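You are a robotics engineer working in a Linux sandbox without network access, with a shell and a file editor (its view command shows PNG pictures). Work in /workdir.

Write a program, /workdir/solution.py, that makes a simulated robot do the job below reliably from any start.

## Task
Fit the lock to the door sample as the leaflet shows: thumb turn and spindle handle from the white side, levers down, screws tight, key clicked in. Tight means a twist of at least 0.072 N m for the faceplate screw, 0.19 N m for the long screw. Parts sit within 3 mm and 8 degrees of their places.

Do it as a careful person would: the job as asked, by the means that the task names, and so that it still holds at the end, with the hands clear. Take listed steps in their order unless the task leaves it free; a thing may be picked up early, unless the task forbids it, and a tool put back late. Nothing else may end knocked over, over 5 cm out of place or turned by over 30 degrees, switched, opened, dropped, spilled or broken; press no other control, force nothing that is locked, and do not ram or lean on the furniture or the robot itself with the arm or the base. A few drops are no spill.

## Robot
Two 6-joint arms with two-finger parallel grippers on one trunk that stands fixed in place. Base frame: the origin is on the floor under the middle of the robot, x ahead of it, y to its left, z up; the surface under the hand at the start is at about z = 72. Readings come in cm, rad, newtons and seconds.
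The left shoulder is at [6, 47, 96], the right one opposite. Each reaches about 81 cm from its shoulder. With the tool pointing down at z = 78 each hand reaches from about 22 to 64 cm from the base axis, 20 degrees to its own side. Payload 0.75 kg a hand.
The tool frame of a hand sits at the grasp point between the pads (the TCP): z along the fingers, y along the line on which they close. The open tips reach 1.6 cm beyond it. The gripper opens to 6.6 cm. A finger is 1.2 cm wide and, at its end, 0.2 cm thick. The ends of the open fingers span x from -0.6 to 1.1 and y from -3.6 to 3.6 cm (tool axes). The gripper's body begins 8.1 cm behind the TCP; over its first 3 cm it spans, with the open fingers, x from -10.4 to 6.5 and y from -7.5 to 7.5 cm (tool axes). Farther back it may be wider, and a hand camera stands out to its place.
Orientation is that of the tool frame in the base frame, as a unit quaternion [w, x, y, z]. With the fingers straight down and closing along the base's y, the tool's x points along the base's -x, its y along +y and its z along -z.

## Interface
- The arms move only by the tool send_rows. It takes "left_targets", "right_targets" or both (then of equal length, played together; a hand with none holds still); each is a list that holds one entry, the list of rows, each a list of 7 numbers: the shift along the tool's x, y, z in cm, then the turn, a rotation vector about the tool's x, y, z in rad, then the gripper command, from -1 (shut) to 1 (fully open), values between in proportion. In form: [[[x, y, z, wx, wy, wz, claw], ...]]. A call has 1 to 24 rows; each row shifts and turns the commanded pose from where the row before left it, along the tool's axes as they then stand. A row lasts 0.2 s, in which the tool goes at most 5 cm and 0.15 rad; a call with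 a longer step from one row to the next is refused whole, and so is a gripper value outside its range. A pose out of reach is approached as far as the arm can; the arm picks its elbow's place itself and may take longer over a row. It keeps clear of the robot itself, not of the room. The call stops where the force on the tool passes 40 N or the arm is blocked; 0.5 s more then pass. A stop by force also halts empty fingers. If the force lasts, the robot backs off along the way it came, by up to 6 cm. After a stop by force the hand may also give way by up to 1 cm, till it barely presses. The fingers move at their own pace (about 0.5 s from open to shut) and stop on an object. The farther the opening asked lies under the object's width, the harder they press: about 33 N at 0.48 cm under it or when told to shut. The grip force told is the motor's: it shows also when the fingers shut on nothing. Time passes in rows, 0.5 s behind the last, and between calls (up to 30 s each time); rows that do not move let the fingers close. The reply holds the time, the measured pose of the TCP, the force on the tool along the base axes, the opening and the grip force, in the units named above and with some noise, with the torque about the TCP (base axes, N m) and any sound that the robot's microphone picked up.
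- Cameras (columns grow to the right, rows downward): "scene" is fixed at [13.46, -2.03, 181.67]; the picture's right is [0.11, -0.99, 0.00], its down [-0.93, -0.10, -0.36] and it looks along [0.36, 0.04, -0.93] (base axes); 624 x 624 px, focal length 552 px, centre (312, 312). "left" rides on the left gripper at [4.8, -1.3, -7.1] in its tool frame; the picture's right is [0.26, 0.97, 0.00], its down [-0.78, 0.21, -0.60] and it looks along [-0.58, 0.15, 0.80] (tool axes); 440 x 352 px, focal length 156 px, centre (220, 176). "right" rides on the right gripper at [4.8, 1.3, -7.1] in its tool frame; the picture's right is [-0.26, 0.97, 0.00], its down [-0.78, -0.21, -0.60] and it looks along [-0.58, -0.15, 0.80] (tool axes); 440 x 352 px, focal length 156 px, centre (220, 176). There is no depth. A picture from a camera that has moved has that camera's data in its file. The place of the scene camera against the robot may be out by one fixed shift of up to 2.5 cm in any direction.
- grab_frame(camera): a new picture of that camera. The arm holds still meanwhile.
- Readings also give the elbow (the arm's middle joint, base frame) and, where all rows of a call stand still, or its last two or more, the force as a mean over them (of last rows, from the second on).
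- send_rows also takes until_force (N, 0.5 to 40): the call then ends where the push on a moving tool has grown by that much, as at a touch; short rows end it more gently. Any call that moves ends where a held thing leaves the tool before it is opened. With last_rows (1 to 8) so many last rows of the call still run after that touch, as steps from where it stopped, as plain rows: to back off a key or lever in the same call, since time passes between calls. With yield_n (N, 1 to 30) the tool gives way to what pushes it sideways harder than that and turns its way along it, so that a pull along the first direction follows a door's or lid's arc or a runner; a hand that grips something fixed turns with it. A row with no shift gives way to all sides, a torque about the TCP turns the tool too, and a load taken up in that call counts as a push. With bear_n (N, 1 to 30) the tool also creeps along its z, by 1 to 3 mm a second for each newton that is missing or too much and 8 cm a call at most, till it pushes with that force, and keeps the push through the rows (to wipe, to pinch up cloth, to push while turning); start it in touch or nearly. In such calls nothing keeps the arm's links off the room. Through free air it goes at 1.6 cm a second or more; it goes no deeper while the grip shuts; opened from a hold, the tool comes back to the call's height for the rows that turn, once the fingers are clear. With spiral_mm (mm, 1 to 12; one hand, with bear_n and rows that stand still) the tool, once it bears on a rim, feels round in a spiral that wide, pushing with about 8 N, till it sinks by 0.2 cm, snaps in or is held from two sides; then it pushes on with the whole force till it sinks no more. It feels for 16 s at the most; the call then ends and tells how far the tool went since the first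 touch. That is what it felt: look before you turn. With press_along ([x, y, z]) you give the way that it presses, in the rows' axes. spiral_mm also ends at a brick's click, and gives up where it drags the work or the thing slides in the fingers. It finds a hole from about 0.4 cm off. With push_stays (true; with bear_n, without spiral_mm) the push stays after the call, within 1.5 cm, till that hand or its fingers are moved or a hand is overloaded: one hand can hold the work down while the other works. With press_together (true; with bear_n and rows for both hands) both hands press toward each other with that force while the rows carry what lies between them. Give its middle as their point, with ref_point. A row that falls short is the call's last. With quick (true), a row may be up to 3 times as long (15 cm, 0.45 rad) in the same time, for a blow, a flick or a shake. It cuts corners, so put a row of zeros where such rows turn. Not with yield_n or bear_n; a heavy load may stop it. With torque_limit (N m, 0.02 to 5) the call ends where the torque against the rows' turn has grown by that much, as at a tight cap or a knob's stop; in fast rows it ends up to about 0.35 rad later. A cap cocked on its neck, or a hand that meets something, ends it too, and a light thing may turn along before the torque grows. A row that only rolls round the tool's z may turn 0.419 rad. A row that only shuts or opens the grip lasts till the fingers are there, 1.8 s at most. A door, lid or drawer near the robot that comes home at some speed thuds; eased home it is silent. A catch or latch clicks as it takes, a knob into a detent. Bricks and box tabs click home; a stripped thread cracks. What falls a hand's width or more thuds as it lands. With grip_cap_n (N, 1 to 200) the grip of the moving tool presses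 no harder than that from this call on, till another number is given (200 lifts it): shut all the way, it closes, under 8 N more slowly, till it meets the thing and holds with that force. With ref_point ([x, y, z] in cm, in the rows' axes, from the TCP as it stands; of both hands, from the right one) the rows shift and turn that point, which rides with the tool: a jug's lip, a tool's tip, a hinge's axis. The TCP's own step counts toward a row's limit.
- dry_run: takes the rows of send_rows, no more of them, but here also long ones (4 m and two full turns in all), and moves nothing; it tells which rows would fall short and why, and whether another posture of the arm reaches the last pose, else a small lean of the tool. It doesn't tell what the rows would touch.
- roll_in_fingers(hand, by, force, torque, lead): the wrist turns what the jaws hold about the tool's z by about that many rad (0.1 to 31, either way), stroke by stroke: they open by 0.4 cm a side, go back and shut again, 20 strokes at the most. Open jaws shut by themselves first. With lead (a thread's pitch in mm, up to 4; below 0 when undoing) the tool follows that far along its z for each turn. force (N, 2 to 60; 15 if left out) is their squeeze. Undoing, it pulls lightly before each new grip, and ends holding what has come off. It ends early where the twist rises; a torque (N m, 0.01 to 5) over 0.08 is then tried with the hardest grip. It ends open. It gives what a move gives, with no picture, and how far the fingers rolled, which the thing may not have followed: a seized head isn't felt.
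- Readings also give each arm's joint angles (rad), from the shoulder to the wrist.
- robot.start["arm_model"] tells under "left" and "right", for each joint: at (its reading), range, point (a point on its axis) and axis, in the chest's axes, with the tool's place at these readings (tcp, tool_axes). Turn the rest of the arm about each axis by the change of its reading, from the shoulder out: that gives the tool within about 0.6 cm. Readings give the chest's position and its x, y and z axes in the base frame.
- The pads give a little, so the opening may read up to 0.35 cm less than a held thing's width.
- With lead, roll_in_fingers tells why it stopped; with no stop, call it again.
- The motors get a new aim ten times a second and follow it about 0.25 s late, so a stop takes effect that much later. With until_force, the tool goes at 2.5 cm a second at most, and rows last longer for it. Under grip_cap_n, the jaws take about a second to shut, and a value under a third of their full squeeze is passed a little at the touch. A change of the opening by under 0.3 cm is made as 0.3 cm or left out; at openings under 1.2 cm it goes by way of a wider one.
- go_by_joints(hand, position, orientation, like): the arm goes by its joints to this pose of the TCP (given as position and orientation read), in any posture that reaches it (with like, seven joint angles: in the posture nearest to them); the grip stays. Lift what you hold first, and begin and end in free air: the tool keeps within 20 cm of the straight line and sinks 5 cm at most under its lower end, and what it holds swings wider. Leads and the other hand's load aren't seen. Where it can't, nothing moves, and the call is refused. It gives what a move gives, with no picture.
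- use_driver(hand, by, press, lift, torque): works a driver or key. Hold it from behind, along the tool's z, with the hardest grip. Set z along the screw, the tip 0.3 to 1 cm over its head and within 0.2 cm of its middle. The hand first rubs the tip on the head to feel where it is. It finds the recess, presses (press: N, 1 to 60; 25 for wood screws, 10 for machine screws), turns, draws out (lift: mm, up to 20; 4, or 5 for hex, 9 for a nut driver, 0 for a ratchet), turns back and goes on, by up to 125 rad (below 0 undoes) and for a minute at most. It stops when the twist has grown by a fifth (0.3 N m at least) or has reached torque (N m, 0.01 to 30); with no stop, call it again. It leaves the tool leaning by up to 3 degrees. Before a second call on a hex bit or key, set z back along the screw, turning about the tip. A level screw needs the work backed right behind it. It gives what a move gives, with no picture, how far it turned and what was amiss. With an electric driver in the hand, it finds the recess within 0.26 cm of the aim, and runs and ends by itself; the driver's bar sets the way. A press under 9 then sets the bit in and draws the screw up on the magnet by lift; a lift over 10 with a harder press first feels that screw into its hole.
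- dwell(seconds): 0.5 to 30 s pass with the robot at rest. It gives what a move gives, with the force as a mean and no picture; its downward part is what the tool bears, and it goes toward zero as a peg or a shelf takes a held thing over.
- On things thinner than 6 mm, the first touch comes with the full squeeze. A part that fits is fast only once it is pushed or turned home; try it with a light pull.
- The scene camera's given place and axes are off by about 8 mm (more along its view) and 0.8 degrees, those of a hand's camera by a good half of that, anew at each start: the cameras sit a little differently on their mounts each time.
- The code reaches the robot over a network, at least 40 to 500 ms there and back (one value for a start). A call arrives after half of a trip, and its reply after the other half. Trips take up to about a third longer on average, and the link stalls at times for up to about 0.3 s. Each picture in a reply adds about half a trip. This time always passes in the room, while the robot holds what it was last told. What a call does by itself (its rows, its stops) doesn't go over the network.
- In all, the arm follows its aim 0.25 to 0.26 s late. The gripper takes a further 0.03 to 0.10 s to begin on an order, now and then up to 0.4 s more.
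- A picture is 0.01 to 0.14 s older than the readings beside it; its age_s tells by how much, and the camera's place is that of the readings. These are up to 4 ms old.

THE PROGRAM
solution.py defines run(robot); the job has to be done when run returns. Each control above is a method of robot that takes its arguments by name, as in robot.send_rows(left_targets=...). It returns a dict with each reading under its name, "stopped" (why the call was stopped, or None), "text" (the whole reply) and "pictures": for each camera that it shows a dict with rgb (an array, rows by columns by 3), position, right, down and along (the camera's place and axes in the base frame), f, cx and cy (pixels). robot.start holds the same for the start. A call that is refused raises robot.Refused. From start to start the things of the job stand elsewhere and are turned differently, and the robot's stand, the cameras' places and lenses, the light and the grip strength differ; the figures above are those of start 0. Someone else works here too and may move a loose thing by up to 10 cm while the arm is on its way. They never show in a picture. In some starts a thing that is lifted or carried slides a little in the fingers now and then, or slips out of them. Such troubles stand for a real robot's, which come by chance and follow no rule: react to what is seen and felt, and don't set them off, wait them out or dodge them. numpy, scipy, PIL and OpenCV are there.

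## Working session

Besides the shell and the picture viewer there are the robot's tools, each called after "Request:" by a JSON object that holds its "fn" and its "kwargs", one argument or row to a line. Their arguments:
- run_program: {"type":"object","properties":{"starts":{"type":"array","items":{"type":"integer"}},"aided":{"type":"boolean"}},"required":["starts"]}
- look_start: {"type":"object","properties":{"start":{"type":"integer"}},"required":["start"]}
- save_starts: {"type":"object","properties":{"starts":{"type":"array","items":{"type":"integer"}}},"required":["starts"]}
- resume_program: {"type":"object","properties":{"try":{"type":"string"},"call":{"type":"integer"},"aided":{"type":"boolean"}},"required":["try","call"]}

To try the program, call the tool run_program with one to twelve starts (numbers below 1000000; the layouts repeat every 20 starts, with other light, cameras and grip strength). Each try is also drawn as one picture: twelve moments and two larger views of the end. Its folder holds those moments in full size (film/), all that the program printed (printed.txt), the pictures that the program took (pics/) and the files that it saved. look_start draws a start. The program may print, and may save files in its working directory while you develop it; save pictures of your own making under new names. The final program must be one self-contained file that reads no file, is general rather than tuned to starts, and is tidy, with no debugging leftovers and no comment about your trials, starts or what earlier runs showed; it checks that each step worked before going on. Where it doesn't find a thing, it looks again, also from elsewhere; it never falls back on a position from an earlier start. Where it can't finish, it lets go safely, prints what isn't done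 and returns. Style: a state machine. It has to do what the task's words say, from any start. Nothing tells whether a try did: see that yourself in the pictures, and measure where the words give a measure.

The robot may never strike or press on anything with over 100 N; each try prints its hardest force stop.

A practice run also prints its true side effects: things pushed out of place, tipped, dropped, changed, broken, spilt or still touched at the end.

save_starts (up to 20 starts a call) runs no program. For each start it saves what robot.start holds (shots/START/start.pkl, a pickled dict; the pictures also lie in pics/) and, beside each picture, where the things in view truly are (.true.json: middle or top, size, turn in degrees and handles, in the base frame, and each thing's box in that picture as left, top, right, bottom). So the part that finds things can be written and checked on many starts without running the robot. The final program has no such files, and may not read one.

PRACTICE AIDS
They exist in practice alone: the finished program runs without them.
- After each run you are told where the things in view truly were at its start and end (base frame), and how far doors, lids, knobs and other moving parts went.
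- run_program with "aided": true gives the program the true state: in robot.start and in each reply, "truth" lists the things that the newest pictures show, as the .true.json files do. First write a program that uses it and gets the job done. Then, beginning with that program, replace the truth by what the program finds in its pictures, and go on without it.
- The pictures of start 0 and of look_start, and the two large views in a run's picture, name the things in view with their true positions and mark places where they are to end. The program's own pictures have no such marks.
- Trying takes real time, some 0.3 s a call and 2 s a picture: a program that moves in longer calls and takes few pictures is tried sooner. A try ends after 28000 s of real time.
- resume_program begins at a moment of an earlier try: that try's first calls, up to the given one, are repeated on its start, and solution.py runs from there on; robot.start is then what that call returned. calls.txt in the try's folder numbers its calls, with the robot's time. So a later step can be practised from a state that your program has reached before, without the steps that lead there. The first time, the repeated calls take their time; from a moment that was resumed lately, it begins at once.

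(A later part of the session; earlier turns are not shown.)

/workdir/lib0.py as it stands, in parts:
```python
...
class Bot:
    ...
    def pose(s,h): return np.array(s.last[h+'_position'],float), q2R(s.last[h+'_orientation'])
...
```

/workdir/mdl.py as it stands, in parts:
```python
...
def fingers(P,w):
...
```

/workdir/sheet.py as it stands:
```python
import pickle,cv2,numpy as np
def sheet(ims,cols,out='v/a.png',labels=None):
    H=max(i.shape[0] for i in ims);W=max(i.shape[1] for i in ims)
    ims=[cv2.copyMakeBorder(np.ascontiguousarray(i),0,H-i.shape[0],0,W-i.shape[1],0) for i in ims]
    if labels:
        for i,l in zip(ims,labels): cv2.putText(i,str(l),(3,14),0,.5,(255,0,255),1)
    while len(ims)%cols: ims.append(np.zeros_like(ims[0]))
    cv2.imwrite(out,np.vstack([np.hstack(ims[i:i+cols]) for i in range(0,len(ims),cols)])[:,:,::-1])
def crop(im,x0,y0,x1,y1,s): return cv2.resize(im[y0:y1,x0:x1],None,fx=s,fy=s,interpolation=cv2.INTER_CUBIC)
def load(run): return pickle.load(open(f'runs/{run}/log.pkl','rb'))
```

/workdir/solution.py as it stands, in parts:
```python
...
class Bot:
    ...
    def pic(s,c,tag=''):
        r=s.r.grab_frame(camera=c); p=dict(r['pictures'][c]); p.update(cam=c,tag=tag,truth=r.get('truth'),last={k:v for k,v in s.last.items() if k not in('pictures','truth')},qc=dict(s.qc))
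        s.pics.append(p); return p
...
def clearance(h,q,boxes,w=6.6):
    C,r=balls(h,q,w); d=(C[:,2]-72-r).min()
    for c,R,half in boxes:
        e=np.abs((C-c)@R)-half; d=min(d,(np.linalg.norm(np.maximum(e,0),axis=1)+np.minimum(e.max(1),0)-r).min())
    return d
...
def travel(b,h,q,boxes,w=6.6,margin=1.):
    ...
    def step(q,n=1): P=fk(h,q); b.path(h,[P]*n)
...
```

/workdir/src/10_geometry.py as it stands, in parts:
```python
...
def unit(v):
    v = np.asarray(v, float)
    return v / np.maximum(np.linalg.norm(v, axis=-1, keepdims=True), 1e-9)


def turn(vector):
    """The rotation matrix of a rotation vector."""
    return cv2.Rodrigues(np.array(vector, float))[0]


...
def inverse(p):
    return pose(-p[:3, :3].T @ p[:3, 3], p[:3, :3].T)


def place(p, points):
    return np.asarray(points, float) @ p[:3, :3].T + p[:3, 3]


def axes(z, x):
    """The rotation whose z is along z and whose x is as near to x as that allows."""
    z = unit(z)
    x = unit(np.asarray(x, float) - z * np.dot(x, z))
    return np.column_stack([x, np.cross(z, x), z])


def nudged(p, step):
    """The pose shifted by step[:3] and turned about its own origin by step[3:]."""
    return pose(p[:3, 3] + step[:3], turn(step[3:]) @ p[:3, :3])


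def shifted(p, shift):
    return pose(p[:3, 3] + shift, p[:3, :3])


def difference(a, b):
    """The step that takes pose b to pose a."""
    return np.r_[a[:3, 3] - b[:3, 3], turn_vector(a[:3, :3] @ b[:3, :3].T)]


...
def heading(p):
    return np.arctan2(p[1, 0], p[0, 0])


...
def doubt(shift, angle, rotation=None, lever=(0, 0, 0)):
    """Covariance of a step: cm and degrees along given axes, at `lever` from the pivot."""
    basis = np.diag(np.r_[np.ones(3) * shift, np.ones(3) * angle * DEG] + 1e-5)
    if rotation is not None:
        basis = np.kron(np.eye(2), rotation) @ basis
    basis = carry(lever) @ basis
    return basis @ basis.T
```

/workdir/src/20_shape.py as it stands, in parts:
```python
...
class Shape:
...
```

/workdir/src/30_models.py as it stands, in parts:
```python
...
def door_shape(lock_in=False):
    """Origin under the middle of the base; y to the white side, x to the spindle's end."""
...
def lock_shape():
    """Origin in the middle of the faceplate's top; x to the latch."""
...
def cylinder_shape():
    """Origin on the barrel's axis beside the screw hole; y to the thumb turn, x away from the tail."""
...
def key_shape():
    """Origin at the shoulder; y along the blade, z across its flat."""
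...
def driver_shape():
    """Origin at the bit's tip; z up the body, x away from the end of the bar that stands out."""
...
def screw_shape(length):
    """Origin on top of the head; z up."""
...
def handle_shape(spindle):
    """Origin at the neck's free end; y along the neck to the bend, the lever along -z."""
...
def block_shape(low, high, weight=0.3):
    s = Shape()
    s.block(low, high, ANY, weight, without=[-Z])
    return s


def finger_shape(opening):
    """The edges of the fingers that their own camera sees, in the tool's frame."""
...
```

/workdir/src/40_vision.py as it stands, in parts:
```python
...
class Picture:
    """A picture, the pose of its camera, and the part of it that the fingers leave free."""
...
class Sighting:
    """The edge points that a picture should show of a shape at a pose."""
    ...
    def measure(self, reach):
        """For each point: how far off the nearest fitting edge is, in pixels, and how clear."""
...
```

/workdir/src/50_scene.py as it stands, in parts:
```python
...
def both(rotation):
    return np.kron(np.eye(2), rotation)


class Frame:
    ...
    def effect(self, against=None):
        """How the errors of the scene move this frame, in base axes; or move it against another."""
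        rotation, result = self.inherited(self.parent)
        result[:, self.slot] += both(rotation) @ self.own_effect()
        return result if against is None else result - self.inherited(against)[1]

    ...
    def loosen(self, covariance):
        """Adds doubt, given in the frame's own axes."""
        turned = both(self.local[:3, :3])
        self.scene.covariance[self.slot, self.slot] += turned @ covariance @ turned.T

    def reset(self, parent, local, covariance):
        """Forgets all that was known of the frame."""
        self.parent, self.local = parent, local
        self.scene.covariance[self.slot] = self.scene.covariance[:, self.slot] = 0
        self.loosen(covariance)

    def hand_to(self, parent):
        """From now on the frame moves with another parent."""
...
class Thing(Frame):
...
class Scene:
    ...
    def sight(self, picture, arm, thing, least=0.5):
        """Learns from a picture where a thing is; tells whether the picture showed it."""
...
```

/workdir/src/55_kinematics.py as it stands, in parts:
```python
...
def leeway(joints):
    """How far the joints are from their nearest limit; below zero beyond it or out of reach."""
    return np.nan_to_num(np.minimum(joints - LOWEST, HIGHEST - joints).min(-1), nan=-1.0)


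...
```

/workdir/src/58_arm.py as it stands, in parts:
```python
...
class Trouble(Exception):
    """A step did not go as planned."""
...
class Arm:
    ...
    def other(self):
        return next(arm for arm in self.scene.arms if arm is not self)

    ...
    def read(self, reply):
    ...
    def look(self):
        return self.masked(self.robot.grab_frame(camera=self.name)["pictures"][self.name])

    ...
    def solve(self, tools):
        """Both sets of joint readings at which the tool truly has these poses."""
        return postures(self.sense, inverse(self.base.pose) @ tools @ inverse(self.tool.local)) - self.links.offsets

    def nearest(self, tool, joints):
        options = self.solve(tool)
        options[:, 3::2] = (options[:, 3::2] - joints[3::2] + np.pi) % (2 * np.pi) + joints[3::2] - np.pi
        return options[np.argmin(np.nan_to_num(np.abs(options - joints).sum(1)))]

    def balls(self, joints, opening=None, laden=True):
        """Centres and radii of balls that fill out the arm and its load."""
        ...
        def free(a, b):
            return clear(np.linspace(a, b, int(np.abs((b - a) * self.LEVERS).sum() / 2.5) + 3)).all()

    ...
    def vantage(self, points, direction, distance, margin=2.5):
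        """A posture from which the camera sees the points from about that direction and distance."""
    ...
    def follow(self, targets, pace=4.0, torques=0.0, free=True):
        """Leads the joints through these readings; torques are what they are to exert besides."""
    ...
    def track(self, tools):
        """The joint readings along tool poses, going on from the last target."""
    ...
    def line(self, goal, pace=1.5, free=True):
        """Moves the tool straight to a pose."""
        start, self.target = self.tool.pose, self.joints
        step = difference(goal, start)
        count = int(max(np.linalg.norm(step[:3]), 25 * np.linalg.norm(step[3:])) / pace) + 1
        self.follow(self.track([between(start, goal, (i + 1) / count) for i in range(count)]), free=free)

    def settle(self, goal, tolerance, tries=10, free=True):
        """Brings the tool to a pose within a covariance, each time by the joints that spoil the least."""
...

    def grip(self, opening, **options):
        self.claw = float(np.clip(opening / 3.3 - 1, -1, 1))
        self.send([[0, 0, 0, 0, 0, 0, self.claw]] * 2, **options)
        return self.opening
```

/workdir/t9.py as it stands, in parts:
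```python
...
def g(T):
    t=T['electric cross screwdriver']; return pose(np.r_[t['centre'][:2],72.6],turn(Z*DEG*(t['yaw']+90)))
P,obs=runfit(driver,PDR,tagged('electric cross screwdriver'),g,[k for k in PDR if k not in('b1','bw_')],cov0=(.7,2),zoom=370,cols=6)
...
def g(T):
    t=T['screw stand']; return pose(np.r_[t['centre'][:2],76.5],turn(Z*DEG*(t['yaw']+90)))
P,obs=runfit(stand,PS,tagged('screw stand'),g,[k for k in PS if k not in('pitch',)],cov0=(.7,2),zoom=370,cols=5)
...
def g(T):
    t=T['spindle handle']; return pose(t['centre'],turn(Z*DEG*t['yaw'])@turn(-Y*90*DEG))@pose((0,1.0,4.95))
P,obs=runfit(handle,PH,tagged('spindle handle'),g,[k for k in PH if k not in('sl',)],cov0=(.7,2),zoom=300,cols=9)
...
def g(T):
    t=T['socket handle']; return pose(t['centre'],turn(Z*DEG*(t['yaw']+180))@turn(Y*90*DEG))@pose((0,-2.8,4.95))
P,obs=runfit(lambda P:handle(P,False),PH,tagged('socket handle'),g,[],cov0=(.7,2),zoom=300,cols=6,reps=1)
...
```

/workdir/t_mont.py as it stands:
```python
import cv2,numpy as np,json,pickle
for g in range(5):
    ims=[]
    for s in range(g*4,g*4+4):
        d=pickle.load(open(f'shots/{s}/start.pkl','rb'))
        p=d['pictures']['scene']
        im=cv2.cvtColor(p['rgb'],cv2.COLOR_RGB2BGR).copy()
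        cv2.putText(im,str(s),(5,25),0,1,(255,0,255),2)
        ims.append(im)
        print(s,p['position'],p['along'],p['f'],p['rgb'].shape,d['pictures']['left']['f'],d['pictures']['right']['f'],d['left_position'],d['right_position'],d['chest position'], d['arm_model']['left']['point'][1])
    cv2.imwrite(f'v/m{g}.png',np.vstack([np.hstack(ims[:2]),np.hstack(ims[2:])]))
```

```bash
cd /workdir && mkdir -p old && mv t[0-9]*.py t_mont.py lib0.py old/ && cat > hooks.py <<'EOF'


# ---------------- development hooks ----------------
import pickle, io, os, time, traceback, base64
np.set_printoptions(precision=2, suppress=True, linewidth=170)
DEV = dict(calls=0, truth={}, shots=[], log=[], pics=[], verbose=False)


class Counted:
    def __init__(s, robot): s._r = robot; s.start = robot.start; s.Refused = robot.Refused
    def __getattr__(s, n):
        f = getattr(s._r, n)
        def g(**k):
            r = f(**k); DEV['calls'] += 1; DEV['clock'] = r.get('clock', DEV.get('clock'))
            for t in r.get('truth') or []: DEV['truth'][t['name']] = t
            if n != 'grab_frame':
                extra = [l for l in r['text'].split('\n') if not l.startswith(('left_', 'right_', 'clock', 'chest', 'truth'))]
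                if extra: print('  [%d] %s' % (DEV['calls'], ' | '.join(extra)[:400]))
            return r
        return g


class Pk(pickle.Pickler):
    def persistent_id(s, o):
        if isinstance(o, Counted): return 'robot'
        if isinstance(o, type) and globals().get(o.__name__) is o and o.__module__ == __name__: return o.__name__
    def reducer_override(s, o):
        if type(o).__module__ == __name__ and not isinstance(o, type) and hasattr(o, '__dict__') and not callable(o):
            return object.__new__, (type(o),), o.__dict__
        return NotImplemented


def unpickle(data, robot=None):
    u = pickle.Unpickler(io.BytesIO(data)); u.persistent_load = lambda n: robot if n == 'robot' else globals()[n]
    return u.load()


def checkpoint(job, name):
    with open('ck_%s.pkl' % name, 'wb') as f: Pk(f).dump(dict(job=job, calls=DEV['calls'], truth=DEV['truth']))
    print('== %s  call %d  t=%s  cpu %.0f' % (name, DEV['calls'], DEV.get('clock'), time.process_time()))


def fmt(step): return '[%s | %s]' % (' '.join('%.2f' % v for v in step[:3]), ' '.join('%.1f' % v for v in np.degrees(step[3:])))


def draw(picture, shape, where, solids, label):
    S = Sighting(picture, shape, where, solids); H, W = picture.free.shape; px = S.pixels
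    box = (0, 0, W, H) if len(px) < 3 else (max(0, int(px[:, 0].min()) - 20), max(0, int(px[:, 1].min()) - 20), min(W, int(px[:, 0].max()) + 20), min(H, int(px[:, 1].max()) + 20))
    s = min(440 / (box[2] - box[0]), 330 / (box[3] - box[1]))
    im = cv2.resize(picture.rgb.astype(np.uint8)[box[1]:box[3], box[0]:box[2]], None, fx=s, fy=s, interpolation=cv2.INTER_CUBIC)
    if len(px) >= 3:
        o, c = S.measure(2)
        for (u, v), oo, cc in zip(px, o, c):
            cv2.circle(im, (int(((u - box[0] + .5) * s - .5) * 8), int(((v - box[1] + .5) * s - .5) * 8)), 6, (0, 255, 0) if abs(oo) < .8 and cc > .4 else (255, 0, 255), -1, cv2.LINE_AA, 3)
    cv2.putText(im, label, (3, 14), 0, .45, (0, 0, 0), 3); cv2.putText(im, label, (3, 14), 0, .45, (255, 255, 0), 1)
    return im


_fit = Scene.fit
def _logged_fit(self, picture, arm, thing):
    fit, spread = _fit(self, picture, arm, thing); step = difference(fit.pose, thing.pose); n = len(DEV['shots']) + DEV.get('shot0', 0)
    chi = np.sqrt(step @ np.linalg.solve(spread, step))
    print('  fit%d c%d %s %s sup %.2f ext %.0f %s chi %.1f' % (n, DEV['calls'], arm.name[0], thing.name, fit.support, fit.extent, fmt(step), chi))
    solids = self.solids(without=[thing]) + arm.other.solids()
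    os.makedirs('fits', exist_ok=True)
    cv2.imwrite('fits/%03d.jpg' % n, draw(picture, thing.shape, fit.pose, solids, '%d %s %s %.2f' % (n, arm.name[0], thing.name, fit.support))[:, :, ::-1], [1, 93]); DEV['shots'].append(n)
    DEV['pics'].append(dict(n=n, rgb=picture.rgb.astype(np.uint8), free=np.packbits(picture.free), camera=picture.camera, name=thing.name, guess=thing.pose, spread=spread, pose=fit.pose, support=fit.support, solids=solids, arm=arm.name, tool=arm.tool.pose))
    return fit, spread
Scene.fit = _logged_fit


def snap(arm, name):
    cv2.imwrite('%s.png' % name, arm.look().rgb.astype(np.uint8)[:, :, ::-1])


def true_pose(name):
    T = DEV['truth']; t = T[name]; c = np.array(t['centre'], float); R = turn(Z * (t['yaw'] + 90) * DEG)
    if name == 'lock cylinder':
        R = turn(Z * (T['cylinder rest']['yaw'] + 90) * DEG); return pose(c + R @ [.5, -1.3, 0], R)
    if name == 'door key': return pose(c + R @ [0, .15, 0], R)
    if name == 'spindle handle': return pose(c, turn(Z * t['yaw'] * DEG) @ turn(-Y * np.pi / 2)) @ pose((0, 1, 4.95))
    if name == 'socket handle': return pose(c, turn(Z * (t['yaw'] + 180) * DEG) @ turn(Y * np.pi / 2)) @ pose((0, -2.8, 4.95))
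    c[2] = {'mortise lock': 80.3, 'electric cross screwdriver': 72.6, 'screw stand': 76.5}.get(name, 72)
    return pose(c, R)


def run(robot):
    robot = Counted(robot)
    for t in robot.start.get('truth') or []: DEV['truth'][t['name']] = t
    try:
        if RESUME:
            saved = unpickle(base64.b64decode(RESUME), robot); job = saved['job']; DEV['calls'] = saved['calls']; DEV['truth'] = saved['truth']
        else:
            job = Job(robot)
        develop(job)
    except Exception:
        print(traceback.format_exc()[-1500:])
    finally:
        pickle.dump(DEV['pics'], open('fits.pkl', 'wb')); pickle.dump(DEV['log'], open('log.pkl', 'wb'))
        print('cpu %.0f' % time.process_time())
EOF
cat > mk.py <<'EOF'
import sys,glob,base64,pickle,re
# mk.py [exp.py] [runs/NNN/ck_name.pkl]  -> solution.py ; no args -> final build
src=''.join(open(f).read() for f in sorted(glob.glob('/workdir/src/*.py')))
if len(sys.argv)>1:
    res='None'
    if len(sys.argv)>2:
        d=open(sys.argv[2],'rb').read(); res=repr(base64.b64encode(d).decode())
        run,name=re.match(r'(.*)/ck_(.*)\.pkl',sys.argv[2]).groups()
        print([l for l in open(run+'/printed.txt') if l.startswith('== '+name+' ')])
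    src+=open('/workdir/hooks.py').read()+'\n\n'+open(sys.argv[1]).read()+'\nRESUME='+res+'\n'
compile(src,'solution.py','exec'); open('/workdir/solution.py','w').write(src)
EOF
cat > fs.py <<'EOF'
import sys,glob,cv2
from sheet import sheet
run=glob.glob('runs/%03d*'%int(sys.argv[1].split('_')[0])+('start'+sys.argv[1].split('_')[1] if '_' in sys.argv[1] else ''))[0]; ims=[]
for a in sys.argv[2:]:
    if a.replace('-','').isdigit():
        r=[int(x) for x in a.split('-')]; ims+=[run+'/fits/%03d.jpg'%i for i in range(r[0],r[-1]+1)]
    else: ims+=sorted(glob.glob(run+'/'+a))
sheet([cv2.imread(f)[:,:,::-1] for f in ims],min(3,len(ims)))
EOF
cat > src/70_job.py <<'EOF'


# ----------------------------------------------------------------------------
# The job.
# ----------------------------------------------------------------------------

def lying(shift, angle):
    """Doubt about a thing that stands on the bench, in base axes."""
    return doubt([shift, shift, 0.03], [0.1, 0.1, angle])


class Job:
    def __init__(self, robot):
        self.scene = scene = Scene()
        self.left, self.right = Arm(robot, scene, "left"), Arm(robot, scene, "right")
        self.door = Thing(scene, "door", door_shape())
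        self.lock = Thing(scene, "lock", lock_shape())
        self.holder = Thing(scene, "holder", block_shape((-5, -3, 0), (5, 3, 4)))
        self.cylinder = Thing(scene, "cylinder", cylinder_shape())
        self.key = Thing(scene, "key", key_shape())
        self.driver = Thing(scene, "driver", driver_shape())
        self.block = Thing(scene, "block", block_shape((-3.5, -5.25, 0), (3.5, 5.25, 7)))
        self.stand = Thing(scene, "stand", block_shape((-2, -6, -4.5), (2, 6, 0)))
        self.spindle = Thing(scene, "spindle handle", handle_shape(True))
        self.socket = Thing(scene, "socket handle", handle_shape(False))
        self.screws = [Thing(scene, "screw", screw_shape(length)) for length in (2.4, 2.4, 5.8)]
        self.fingers = Thing(scene, "fingers", Shape())
        for arm in scene.arms:
            self.check_camera(arm, robot.start["pictures"][arm.name])

    def check_camera(self, arm, data):
        """The fingers show how the camera sits on the hand."""
        self.fingers.shape = finger_shape(arm.opening)
        self.fingers.reset(arm.tool, np.eye(4), doubt(0.005, 0.02))
        return self.scene.sight(Picture(data, arm.camera.pose), arm, self.fingers)

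    def see(self, arm, *things):
        picture = arm.look()
        return all([self.scene.sight(picture, arm, thing) for thing in things])

    def choose(self, arm, grasps, places, opening, without=(), prefer=None):
        """The grasp, and the postures for it at each place of the thing, that leave the most room."""
        joints = arm.solve(np.array(places)[None] @ np.array(grasps)[:, None])
        room = np.minimum(leeway(joints), 0.35).min(-1) * 8 + np.minimum(np.abs(joints[..., 4]), 0.3).min(-1) * 3
        valid = leeway(joints).min(-1) > 0
        gap = np.full(valid.shape, -np.inf)
        gap[valid] = arm.clearance(joints[valid], without, opening, laden=False, alone=True).min(-1)
        merit = room + np.minimum(gap, 2.0) + 3 * np.minimum(gap, 0) + (0 if prefer is None else np.array(prefer))
        merit -= 0.15 * np.abs(joints[..., 3]).max(-1) + 0.1 * np.abs(joints[..., 5]).max(-1)
        merit[~valid] = -np.inf
        way, index = np.unravel_index(np.argmax(merit), merit.shape)
        if not gap[way, index] > -0.5:
            raise Trouble(f"the {arm.name} arm finds no way to take hold")
        return grasps[index], joints[way, index]
EOF
cat > e1.py <<'EOF'
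NAMES = {'door': 'door sample', 'lock': 'mortise lock', 'holder': 'lock holder', 'cylinder': 'lock cylinder', 'key': 'door key', 'driver': 'electric cross screwdriver', 'block': 'tool block', 'stand': 'screw stand', 'spindle': 'spindle handle', 'socket': 'socket handle'}
def survey(job):
    pics = []
    for arm in job.scene.arms:
        g = -arm.sense
        for p in ([40, 20 * g, 106], [46, 36 * g, 106]):
            arm.follow([arm.nearest(pose(p, axes(-Z, -X)), arm.joints)]); arm.look()
    for a, n in NAMES.items():
        t = getattr(job, a); where = true_pose(n); B = both(where[:3, :3])
        t.reset(None, where, B.T @ lying(.3, 2) @ B); t.known = True
    for s, y, z in zip(job.screws, (4, 0, -4), (1.45, 1.45, 1.75)):
        s.reset(job.stand, pose((0, y, z)), doubt(.02, [.5, .5, 0])); s.known = True
    D = job.door.pose
    pts = place(D, [(x, y, z) for x in (-12, 0, 12) for y in (-2, 2) for z in (12, 18.5)])
    for arm in job.scene.arms:
        g = -arm.sense
        for d, r in (([.3, -.6 * g, -.7], 22), ([.1, -.9 * g, -.3], 20)):
            arm.travel(arm.vantage(pts, d, r)); job.see(arm, job.door)
        print(arm.name, 'offsets', np.degrees(arm.links.offsets), 'sag', arm.friction.sag * 1e3, 'drag', arm.friction.drag * 1e3)
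        arm.travel(arm.nearest(pose([36, 36 * g, 106], axes(-Z, -X)), np.array([.3, .3, 1.3, 0, 1.5, .3])))

def develop(job):
    survey(job); checkpoint(job, 'surveyed')
    arm, door = job.left, job.door
    grasps = [pose((-12.6, 0, 9), axes([np.cos(a), 0, -np.sin(a)], s * Z)) for a in np.radians([20, 30, 40, 50]) for s in (1, -1)]
    D = door.pose
    G, Q = job.choose(arm, grasps, [D @ pose((-5, 0, 0)), D, D @ pose((-9, 0, 0))], 6.6, [door]); print(G, Q)
    arm.travel(Q[0]); job.see(arm, door)
    goal = door.pose @ G
    arm.line(goal); print('line', fmt(difference(goal, arm.tool.pose)))
    for k in range(5):
        c = DEV['calls']; g2 = nudged(goal, np.r_[np.random.default_rng(k).normal(size=3) * .2, 0, 0, 0] * (k < 4))
        ok = arm.settle(g2, doubt(.05, 1)); print('settle', ok, DEV['calls'] - c, fmt(difference(g2, arm.tool.pose)))
    job.see(arm, door); print('w', arm.grip(0)); F0 = arm.force; p0 = arm.tool.pose
    force = np.zeros(3)
    for k in range(40):
        d = difference(arm.tool.pose, p0)
        if d[0] < -8: break
        way = shifted(p0, [d[0] - .5, 0, 0]); q = arm.nearest(way, arm.joints)
        J = arm.tool.effect()[:3, arm.links.slot] / 100; arm.target = arm.joints
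        arm.follow([q], torques=J.T @ force, free=False)
        miss = difference(way, arm.tool.pose)
        print(k, 'F', force, 'read', arm.force - F0, fmt(difference(arm.tool.pose, p0)), 'lag', ((arm.aim - arm.joints) * 1e3).round())
        force = force + np.clip(miss[:3] * [4, 2, 1], -2, 2)
        if np.linalg.norm(force) > 32: break
    arm.follow([arm.joints], free=False); print(fmt(difference(arm.tool.pose, p0)))
    arm.grip(6.6); arm.line(shifted(arm.tool.pose, -4 * arm.tool.pose[:3, 2]))
    job.right.look()
EOF
python3 mk.py e1.py
```

```text
(no output)
```

Request:
{"fn": "run_program", "kwargs": {
  "starts": [2],
  "aided": true
}}

```text
start 2: the program ran to its end; ended at 109 s after 100 calls; force stops 0; side effects: none; picture: runs/011_start2/film.png
truly, at the start (base frame, cm): mortise lock middle [48.0, 20.5, 77.5], turned -108.0 degrees; lock cylinder middle [66.7, 45.1, 74.5], turned -172.0 degrees; spindle handle middle [46.3, 42.5, 72.9], turned 5.0 degrees; socket handle middle [40.4, -14.0, 72.9], turned -10.0 degrees; door key middle [64.3, -18.7, 74.4], turned -83.0 degrees; lock holder middle [48.0, 20.5, 74.0], turned -108.0 degrees; door sample middle [57.0, 5.0, 81.2], turned -90.0 degrees; screw stand middle [42.4, -33.1, 74.2], turned -82.0 degrees; electric cross screwdriver middle [57.9, -33.7, 87.9], turned -68.0 degrees
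truly, at the end (base frame, cm): mortise lock middle [48.0, 20.5, 77.5], turned -108.0 degrees; lock cylinder middle [66.7, 45.1, 74.5], turned -172.0 degrees; spindle handle middle [46.3, 42.5, 72.9], turned 5.0 degrees; socket handle middle [40.4, -14.0, 72.9], turned -10.0 degrees; door key middle [64.3, -18.7, 74.4], turned -83.0 degrees; door sample middle [50.7, 5.3, 81.2], turned -90.0 degrees; lock holder middle [48.0, 20.5, 74.0], turned -108.0 degrees; electric cross screwdriver middle [57.9, -33.7, 87.9], turned -68.0 degrees; way bar (green end pushed in: it drives in; red: o middle [57.5, -33.9, 82.8], slid to 0.5 (shut -0.5, open 0.5); screw stand middle [42.4, -33.1, 74.2], turned -82.0 degrees; tool block middle [58.0, -33.6, 75.5], turned -68.0 degrees; key rest middle [64.3, -18.9, 73.0], turned -83.0 degrees
truly, parts that move: way bar (green end pushed in: it drives in; red: o slides from -5 (shut) to 5 (open) mm: 5 at the start, 5 to 5 on the way, 5 at the end
   1.    -0.58] read [19.36 -8.29  1.15] [-2.68 -0.10 0.10 | -0.1 0.4 -0.1] lag [ 81. -24.  16.  19.  -8.  21.]
  [86] left joints allow a turn about the tool's z of: [1.571, -4.363]
11 F [-11.28   1.2   -0.68] read [19.16 -7.89  0.85] [-3.18 -0.06 0.09 | -0.1 0.2 -0.2] lag [ 80. -23.  12.  28.  -2.  13.]
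  [87] left joints allow a turn about the tool's z of: [1.571, -4.363]
12 F [-11.3    1.32  -0.77] read [18.46 -6.39  1.25] [-3.60 -0.05 0.09 | -0.1 0.1 -0.2] lag [ 80. -23.  13.  31.  -1.  12.]
  [88] left joints allow a turn about the tool's z of: [1.571, -4.363]
13 F [-11.59   1.43  -0.85] read [18.46 -6.09  1.75] [-4.08 -0.02 0.10 | -0.0 0.3 -0.2] lag [ 82. -21.  12.  27.  -2.  17.]
  [89] left joints allow a turn about the tool's z of: [1.571, -4.363]
14 F [-11.68   1.47  -0.95] read [17.56 -4.69  1.15] [-4.56 -0.00 0.09 | -0.0 0.3 -0.2] lag [ 83. -21.  11.  29.  -2.  16.]
  [90] left joints allow a turn about the tool's z of: [1.571, -4.363]
15 F [-11.77   1.47  -1.04] read [18.96 -6.89  0.85] [-4.98 0.02 0.10 | -0.1 0.3 -0.1] lag [ 85. -21.  12.  28.  -1.  17.]
  [91] left joints allow a turn about the tool's z of: [1.571, -4.363]
16 F [-12.07   1.44  -1.14] read [18.56 -6.49  1.25] [-5.55 0.00 0.08 | -0.1 0.4 -0.1] lag [ 86. -20.  10.  28.  -3.  14.]
  [92] left joints allow a turn about the tool's z of: [1.745, -4.363]
17 F [-11.81   1.44  -1.22] read [17.86 -6.79  2.05] [-6.00 0.01 0.12 | -0.1 0.3 -0.1] lag [ 86. -20.  11.  29.  -2.  16.]
  [93] left joints allow a turn about the tool's z of: [1.745, -4.363]
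18 F [-12.02   1.41  -1.34] read [18.86 -5.59  0.95] [-6.49 0.02 0.09 | -0.1 0.2 -0.2] lag [ 87. -20.   9.  34.  -2.  11.]
  [94] left joints allow a turn about the tool's z of: [1.745, -4.363]
19 F [-12.02   1.37  -1.43] read [17.36 -5.39  1.35] [-7.02 0.02 0.07 | -0.1 0.2 -0.2] lag [ 86. -20.   8.  36.  -3.   9.]
  [95] left joints allow a turn about the tool's z of: [1.745, -4.363]
20 F [-11.92   1.33  -1.5 ] read [19.16 -5.19  1.05] [-7.49 0.03 0.07 | -0.1 0.2 -0.2] lag [ 87. -20.   8.  36.  -1.  10.]
  [96] left joints allow a turn about the tool's z of: [1.745, -4.363]
21 F [-12.06   1.27  -1.57] read [17.86 -5.09  1.15] [-8.16 -0.02 0.06 | 0.0 0.7 0.1] lag [ 86. -20.  14.  19.  -9.  20.]
  [97] left joints allow a turn about the tool's z of: [1.745, -4.363]
[-8.11 0.03 0.04 | 0.1 0.8 0.1]
  [98] left joints allow a turn about the tool's z of: [1.745, -4.363]
  [99] left joints allow a turn about the tool's z of: [1.571, -4.363]
cpu 5
```

```bash
cd /workdir && sed -i "s/if not l.startswith(('left_', 'right_', 'clock', 'chest', 'truth'))/if not l.startswith(('left_', 'right_', 'clock', 'chest', 'truth', 'left joints allow', 'right joints allow'))/" hooks.py && grep -v "joints allow" runs/011_start2/printed.txt | head -42 | cut -c1-170; python3 fs.py 11 0-7
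```

```text
  fit0 c0 l fingers sup 0.89 ext 250 [0.54 -0.43 -0.17 | -0.0 0.2 -0.1] chi 1.9
  fit1 c0 r fingers sup 0.89 ext 244 [-0.14 0.82 -0.52 | -0.2 0.3 0.5] chi 2.8
  fit2 c10 l door sup 0.83 ext 633 [-0.80 -1.26 0.42 | -4.0 2.2 1.8] chi 2.5
  fit3 c12 l door sup 0.84 ext 472 [0.70 -0.22 0.38 | -1.0 -1.4 0.4] chi 1.8
left offsets [ 1.35  0.03  0.37 -4.38  0.2   0.71] sag [ 1.95 -6.11  3.69  0.18 -3.42 -0.29] drag [ 1.11 12.13  5.84  4.    4.37  3.03]
  fit4 c15 r door sup 0.88 ext 643 [0.16 0.01 -0.02 | 0.4 0.3 -0.8] chi 0.4
  fit5 c17 r door sup 0.82 ext 502 [0.09 0.06 0.13 | -0.1 -0.2 -0.0] chi 1.4
right offsets [ 0.2   0.44 -0.57 -0.34  0.28 -0.29] sag [  2.53 -10.15   0.94  -2.23  -3.9   -2.28] drag [ 1.23 12.76  7.21  3.86  4.46  3.35]
== surveyed  call 18  t=34.2  cpu 4
[[  0.77   0.     0.64 -12.6 ]
 [  0.    -1.     0.     0.  ]
 [  0.64   0.    -0.77   9.  ]
 [  0.     0.     0.     1.  ]] [[ 1.09  0.68  1.59 -0.88  0.78 -1.35]
 [ 1.    0.74  1.46 -0.84  0.76 -1.49]
 [ 1.17  0.64  1.67 -0.89  0.8  -1.26]]
  fit6 c21 l door sup 0.94 ext 149 [-0.10 -0.16 -0.13 | -0.3 0.2 -0.3] chi 1.5
line [0.78 0.63 0.07 | 0.6 0.1 0.0]
settle False 10 [0.82 0.70 0.05 | -0.2 -0.4 0.6]
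settle False 10 [0.87 0.77 -0.03 | -0.7 -0.5 0.8]
settle False 10 [0.62 0.55 -0.01 | -0.1 -0.2 1.6]
settle False 10 [-0.05 -0.08 -0.01 | 0.3 0.0 0.0]
settle False 10 [-0.46 -0.43 -0.07 | 0.3 -0.0 -0.8]
  fit7 c73 l door sup 0.00 ext 0 [0.00 0.00 0.00 | 0.0 0.0 0.0] chi 0.0
w 3.87
0 F [0. 0. 0.] read [  9.16 -13.19  -2.15] [-0.01 0.00 0.01 | 0.0 -0.1 -0.1] lag [-12. -36.  12. -11.  -1.  17.]
1 F [-1.96 -0.01 -0.01] read [ 11.46 -13.09  -4.15] [-0.03 -0.00 0.01 | 0.1 -0.3 -0.2] lag [  5. -36.  11.   5.  -1.  11.]
2 F [-3.86 -0.   -0.02] read [14.26 -8.69 -3.65] [-0.09 0.03 0.03 | 0.1 -0.1 -0.3] lag [ 24. -33.  12.   7.  -1.  18.]
3 F [-5.65 -0.06 -0.05] read [15.66 -7.09 -3.25] [-0.10 0.02 0.04 | 0.1 -0.1 -0.3] lag [ 43. -33.  15.  11.  -1.  20.]
4 F [-7.61 -0.11 -0.09] read [16.46 -4.39 -1.65] [-0.27 0.00 0.07 | 0.2 0.1 -0.2] lag [ 60. -31.  17.  10.  -7.  24.]
5 F [-8.91 -0.11 -0.16] read [19.06 -7.69 -0.55] [-0.52 0.00 0.07 | 0.2 0.2 -0.4] lag [ 72. -28.  13.  15.  -6.  26.]
6 F [-9.91 -0.11 -0.23] read [19.16 -5.89 -0.35] [-0.90 -0.07 0.09 | 0.0 0.1 -0.3] lag [ 79. -27.  12.  21.  -4.  17.]
7 F [-10.4    0.03  -0.32] read [16.76 -4.09  1.75] [-1.36 -0.15 0.10 | 0.1 0.1 -0.1] lag [ 79. -28.  17.  20. -10.  16.]
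8 F [-10.58   0.33  -0.42] read [19.56 -6.59  1.35] [-1.74 -0.17 0.07 | -0.0 0.1 -0.0] lag [ 80. -30.  20.  23. -12.  15.]
9 F [-11.06   0.66  -0.49] read [18.66 -6.59  1.25] [-2.21 -0.17 0.10 | -0.1 0.4 0.0] lag [ 82. -27.  20.  15. -12.  22.]
10 F [-11.16   1.    -0.58] read [19.36 -8.29  1.15] [-2.68 -0.10 0.10 | -0.1 0.4 -0.1] lag [ 81. -24.  16.  19.  -8.  21.]
11 F [-11.28   1.2   -0.68] read [19.16 -7.89  0.85] [-3.18 -0.06 0.09 | -0.1 0.2 -0.2] lag [ 80. -23.  12.  28.  -2.  13.]
12 F [-11.3    1.32  -0.77] read [18.46 -6.39  1.25] [-3.60 -0.05 0.09 | -0.1 0.1 -0.2] lag [ 80. -23.  13.  31.  -1.  12.]
13 F [-11.59   1.43  -0.85] read [18.46 -6.09  1.75] [-4.08 -0.02 0.10 | -0.0 0.3 -0.2] lag [ 82. -21.  12.  27.  -2.  17.]
14 F [-11.68   1.47  -0.95] read [17.56 -4.69  1.15] [-4.56 -0.00 0.09 | -0.0 0.3 -0.2] lag [ 83. -21.  11.  29.  -2.  16.]
15 F [-11.77   1.47  -1.04] read [18.96 -6.89  0.85] [-4.98 0.02 0.10 | -0.1 0.3 -0.1] lag [ 85. -21.  12.  28.  -1.  17.]
16 F [-12.07   1.44  -1.14] read [18.56 -6.49  1.25] [-5.55 0.00 0.08 | -0.1 0.4 -0.1] lag [ 86. -20.  10.  28.  -3.  14.]
17 F [-11.81   1.44  -1.22] read [17.86 -6.79  2.05] [-6.00 0.01 0.12 | -0.1 0.3 -0.1] lag [ 86. -20.  11.  29.  -2.  16.]
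```

View /workdir/v/a.png

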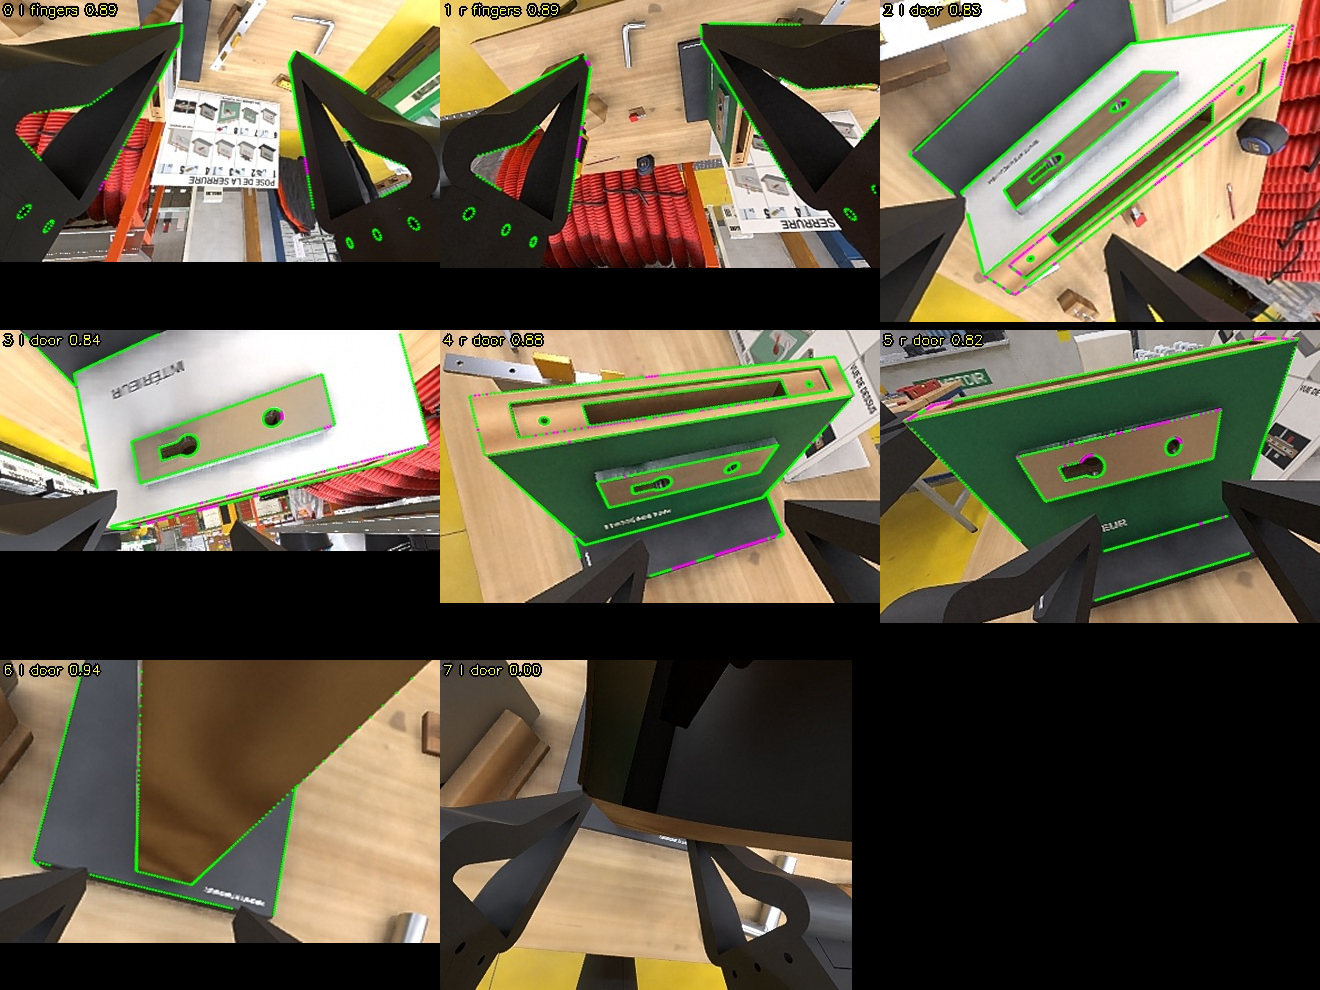

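```bash
cd /workdir && python3 - <<'EOF'
s=open('src/58_arm.py').read()
s=s.replace('''    def grip(self, opening, **options):''','''    def lean(self, goal, force, ahead=False):
        """Aims the tool at a pose and adds what it takes to push with a force there."""
        if not ahead:
            self.target = self.joints
        self.follow(self.track([goal]), torques=force @ self.tool.effect()[:3, self.links.slot] / 100, free=False)

    def haul(self, goal, limit, stride=0.8, force=0.0):
        """Moves the tool straight to a pose against a load, by a force up to a limit; returns the way left."""
        way = unit(goal[:3, 3] - self.tool.pose[:3, 3])
        force = force * way
        for _ in range(70):
            left = way @ difference(goal, self.tool.pose)[:3]
            if left < 0.15 or force @ way > limit:
                break
            stop = shifted(goal, -way * max(left - stride, 0))
            self.lean(stop, force)
            miss = difference(stop, self.tool.pose)[:3]
            force = force + 1.5 * miss + 1.5 * way * np.clip(miss @ way / min(left, stride), -1, 1)
        return left

    def relax(self):
        self.target, self.ways = self.joints, np.zeros(6)
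        self.follow([self.joints], pace=1.5, free=False)

    def grip(self, opening, **options):''')
open('src/58_arm.py','w').write(s)
s=open('src/70_job.py').read()
s=s[:s.index('    def choose(')]+'''    def choose(self, arm, thing, grasps, opening, later=(), prefer=0.0, back=4.0):
        """The grasp that leaves the most room, now and at the thing's later places, and the posture before it."""
        grasps = np.array(grasps)
        tools = np.stack([thing.pose @ grasps @ pose(-back * Z), *(where @ grasps for where in (thing.pose, *later))], 1)
        joints = arm.solve(tools)
        valid = leeway(joints).min(-1) > 0
        gap = np.full(valid.shape, -np.inf)
        gap[valid] = arm.clearance(joints[valid][:, :2], (), opening, alone=True).min(-1)
        if later:
            gap[valid] = np.minimum(gap[valid], arm.clearance(joints[valid][:, 2:], [thing], opening, alone=True).min(-1))
        merit = 8 * np.minimum(leeway(joints), 0.35).min(-1) + 4 * np.minimum(np.abs(joints[..., 4]), 0.4).min(-1)
        merit += np.minimum(gap, 1.5) + 3 * np.minimum(gap, 0) + prefer
        merit -= 0.15 * np.abs(joints[..., 3]).max(-1) + 0.1 * np.abs(joints[..., 5]).max(-1)
        merit[~valid] = -np.inf
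        way, index = np.unravel_index(np.argmax(merit), merit.shape)
        if not gap[way, index] > -0.6:
            raise Trouble(f"the {arm.name} arm finds no way to take the {thing.name}")
        return grasps[index], joints[way, index, 0]

    def take(self, arm, thing, grasp, standoff, opening, width, **options):
        """Goes to the standoff, looks, closes in and shuts the fingers on a thing of that width."""
        arm.grip(opening)
        arm.travel(standoff)
        for back in (2.0, 0.0):
            if not self.see(arm, thing):
                raise Trouble(f"the {thing.name} is not where it was")
            arm.line(thing.pose @ grasp @ pose(-back * Z))
        arm.settle(thing.pose @ grasp, doubt(0.12, 1.5), tries=4)
        if abs(arm.grip(0, **options) + 0.1 - width) > 0.35:
            raise Trouble(f"the fingers missed the {thing.name}")
        thing.hand_to(arm.tool)
        arm.load = thing

    def let_go(self, arm, opening, parent=None):
        arm.load.hand_to(parent)
        arm.load = None
        arm.grip(opening)


def pinch(point, approach, closing, depth=1.1):
    """The tool's pose with a point between the fingertips, `depth` beyond the tool's centre."""
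    rotation = axes(approach, np.cross(closing, approach))
    return pose(np.asarray(point) - rotation @ [0.35, 0, depth], rotation)


def fan(point, closing, level, angles, depth=1.1):
    """Pinches that come from a level direction or steeper, with the hand either way up."""
    return [pinch(point, np.cos(a * DEG) * level - np.sin(a * DEG) * Z, side * closing, depth)
            for a in angles for side in (1, -1)]
'''
open('src/70_job.py','w').write(s)
s=open('e1.py').read()
open('e0.py','w').write(s[:s.index('def develop')])
s=open('mk.py').read()
s=s.replace("open(sys.argv[1]).read()","open('/workdir/e0.py').read()+open(sys.argv[1]).read()")
open('mk.py','w').write(s)
EOF
cat >> e0.py <<'EOF'
def home(arm):
    g = -arm.sense
    arm.travel(arm.nearest(pose([34, 40 * g, 108], axes(-Z, -X)), np.array([.3, .3, 1.3, 0, 1.5, .3])))

def door_points(job, xs=(-12, 0, 12), zs=(12, 18.5)):
    return place(job.door.pose, [(x, y, z) for x in xs for y in (-2, 2) for z in zs])

def drag(job, x):
    door = job.door; arm = job.left if door.pose[1, 3] > 1 else job.right
    shift = (x - door.pose[0, 3]) * X
    grasp, standoff = job.choose(arm, door, fan((-12, 0, 10), Y, X, (15, 25, 35, 45)), 6.6, [shifted(door.pose, shift)])
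    job.take(arm, door, grasp, standoff, 6.6, 3.94)
    print('left', arm.haul(shifted(arm.tool.pose, shift), 30, force=4))
    arm.relax(); job.let_go(arm, 6.6); door.reset(None, pose(np.r_[door.pose[:2, 3], BENCH], turn(Z * heading(door.pose))), lying(.3, 2))
    arm.line(arm.tool.pose @ pose(-4 * Z))
    arm.travel(arm.vantage(door_points(job), [.3, .6 * arm.sense, -.7], 22)); job.see(arm, door); print('door', door.pose[:3, 3], np.degrees(heading(door.pose)))

def grid(thing, n=24):
    b = thing.shape.balls(thing.pose)[:, :3]; return b[::max(1, len(b) // n)]
EOF
cat > e1.py <<'EOF'
def develop(job):
    survey(job); drag(job, 47.5); checkpoint(job, 'dragged')
    arm, eye, door, lock = job.left, job.right, job.door, job.lock
    home(eye)
    arm.travel(arm.vantage(grid(lock), lock.pose[:3, :3] @ [0, -.6, -.8], 17)); job.see(arm, lock)
    at = lambda h: door.pose @ pose((0, 0, DOOR_TOP + h))
    grasp, standoff = job.choose(arm, lock, fan((-.385, 0, 1.15), X, -Y, (25, 35, 45, 55), .9), 5.2, [at(11), at(0)]); print(grasp, standoff)
    job.take(arm, lock, grasp, standoff, 5.2, 3.53); print('w', arm.opening)
    lock.loosen(doubt(.1, 2))
    arm.line(shifted(arm.tool.pose, 6 * Z), free=False); job.see(arm, lock)
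    arm.travel(arm.nearest(at(11) @ inverse(lock.local), arm.joints), pace=3, tilt=20); checkpoint(job, 'lockheld')
    pts = np.vstack([door_points(job, (-11, 0, 11), (18.5,)), place(at(8), [(-7.5, 0, -7.4), (7.5, 0, -7.4), (-11, 0, 0), (11, 0, 0)])])
    eye.travel(eye.vantage(pts, [.3, .8, -.55], 17))
    tol = doubt([.06, .05, .25], [2, .8, .35], lever=(0, 0, 8.5))
    for h in (9.5, 8.3, 7.8):
        job.see(eye, door, lock); print('miss', fmt(difference(at(h), lock.pose)), 'sd', fmt(np.sqrt(np.diag(lock.spread(door)))))
        goal = at(h) @ inverse(lock.local); c = DEV['calls']
        arm.line(goal); print(arm.settle(goal, tol), DEV['calls'] - c, fmt(difference(goal, arm.tool.pose)))
    job.see(eye, door, lock); print('miss', fmt(difference(at(h), lock.pose))); checkpoint(job, 'lockover')
    for h in (7.4, 7.0, 6.6, 6.2, 5.5, 4.5, 3.5, 2.5, 1.5, .8, .4, 0, -.3):
        goal = at(h) @ inverse(lock.local); arm.lean(goal, np.zeros(3), ahead=True); miss = difference(goal, arm.tool.pose)
        print(h, fmt(miss), arm.force)
        if miss[2] < -.6: break
    lock.loosen(doubt(.1, 1)); job.see(eye, lock); print('miss', fmt(difference(at(0), lock.pose)))
    if miss[2] > -.6 or h < .5:
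        arm.relax(); job.let_go(arm, 5.2, door); arm.line(arm.tool.pose @ pose(-4 * Z)); lock.loosen(doubt(.1, .5)); job.see(eye, lock); print('miss', fmt(difference(at(0), lock.pose)))
        checkpoint(job, 'lockin')
EOF
python3 mk.py e1.py
```

```text
(no output)
```

Request:
{"fn": "run_program", "kwargs": {
  "starts": [2],
  "aided": true
}}

```text
start 2: the program ran to its end; ended at 69 s after 47 calls; force stops 1, the hardest at 40 N; side effects: wj door is still touched; picture: runs/012_start2/film.png
truly, at the start (base frame, cm): mortise lock middle [48.0, 20.5, 77.5], turned -108.0 degrees; lock cylinder middle [66.7, 45.1, 74.5], turned -172.0 degrees; spindle handle middle [46.3, 42.5, 72.9], turned 5.0 degrees; socket handle middle [40.4, -14.0, 72.9], turned -10.0 degrees; door key middle [64.3, -18.7, 74.4], turned -83.0 degrees; lock holder middle [48.0, 20.5, 74.0], turned -108.0 degrees; door sample middle [57.0, 5.0, 81.2], turned -90.0 degrees; screw stand middle [42.4, -33.1, 74.2], turned -82.0 degrees; electric cross screwdriver middle [57.9, -33.7, 87.9], turned -68.0 degrees
truly, at the end (base frame, cm): mortise lock middle [48.3, 21.8, 77.5], turned -97.0 degrees; lock cylinder middle [66.7, 45.1, 74.5], turned -172.0 degrees; spindle handle middle [46.3, 42.5, 72.9], turned 5.0 degrees; socket handle middle [40.4, -14.0, 72.9], turned -10.0 degrees; door key middle [64.3, -18.7, 74.4], turned -83.0 degrees; door sample middle [58.7, 9.2, 81.5], turned -97.0 degrees; lock holder middle [48.3, 21.8, 74.0], turned -96.0 degrees; electric cross screwdriver middle [57.9, -33.7, 87.9], turned -68.0 degrees; way bar (green end pushed in: it drives in; red: o middle [57.5, -33.9, 82.8], slid to 0.5 (shut -0.5, open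 0.5); screw stand middle [42.4, -33.1, 74.2], turned -82.0 degrees; key rest middle [64.3, -18.9, 73.0], turned -83.0 degrees; tool block middle [58.0, -33.6, 75.5], turned -68.0 degrees; cylinder rest middle [66.9, 44.1, 73.0], turned -105.0 degrees; leaflet middle [87.4, 25.7, 85.3], turned -93.0 degrees
truly, parts that move: way bar (green end pushed in: it drives in; red: o slides from -5 (shut) to 5 (open) mm: 5 at the start, 5 to 5 on the way, 5 at the end
0.01 0.02 0.02 | -0.0 0.0 -0.0] chi 0.8
  [36] left hand out of reach, approached as far as the arm can: row 1 (row 1: the arm would meet the robot's body; short by 0.7 cm and 0.0 rad)
  [37] left hand out of reach, approached as far as the arm can: row 1 (row 1: the arm would meet the robot's body; short by 1.1 cm and 0.017 rad)
  [38] left hand out of reach, approached as far as the arm can: row 1 (row 1: the arm would meet the robot's body; short by 1.3 cm and 0.017 rad)
  [39] left hand out of reach, approached as far as the arm can: row 1 (row 1: the arm would meet the robot's body; short by 1.3 cm and 0.017 rad)
  [40] left hand out of reach, approached as far as the arm can: row 1 (row 1: the arm would meet the robot's body; short by 1.4 cm and 0.017 rad)
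  [41] left hand out of reach, approached as far as the arm can: row 1 (row 1: the arm would meet the robot's body; short by 1.3 cm and 0.017 rad)
  [42] left hand out of reach, approached as far as the arm can: row 1 (row 1: the arm would meet the robot's body; short by 1.3 cm and 0.017 rad)
  [43] left hand out of reach, approached as far as the arm can: row 1 (row 1: the arm would meet the robot's body; short by 1.3 cm and 0.017 rad)
left 3.703118991486413
  [47] stops so far: 1, the hardest at 40 N | stopped in row 4 (left hand): the force on the tool passed its limit at 40 N (the readings are from after the stop); the commanded pose is now the measured one
Traceback (most recent call last):
  File "solution.py", line 1318, in run
    develop(job)
    ~~~~~~~^^^^^
  File "solution.py", line 1367, in develop
    survey(job); drag(job, 47.5); checkpoint(job, 'dragged')
                 ~~~~^^^^^^^^^^^
  File "solution.py", line 1362, in drag
    arm.travel(arm.vantage(door_points(job), [.3, .6 * arm.sense, -.7], 22)); job.see(arm, door); print('door', door.pose[:3, 3], np.degrees(heading(door.pose)))
    ~~~~~~~~~~^^^^^^^^^^^^^^^^^^^^^^^^^^^^^^^^^^^^^^^^^^^^^^^^^^^^^^^^^^^^^^
  File "solution.py", line 1070, in travel
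    self.follow(self.route(goal, **limits), pace)
    ~~~~~~~~~~~^^^^^^^^^^^^^^^^^^^^^^^^^^^^^^^^^^
  File "solution.py", line 1065, in follow
    self.send(self.rows_to(aims, pace))
    ~~~~~~~~~^^^^^^^^^^^^^^^^^^^^^^^^^^
  File "solution.py", line 1054, in send
    raise Trouble(reply["stopped"])
<run_path>.Trouble: stopped in row 4 (left hand): the force on the tool passed its limit at 40 N (the readings are from after the stop); the commanded pose is now the measured one

cpu 5
```

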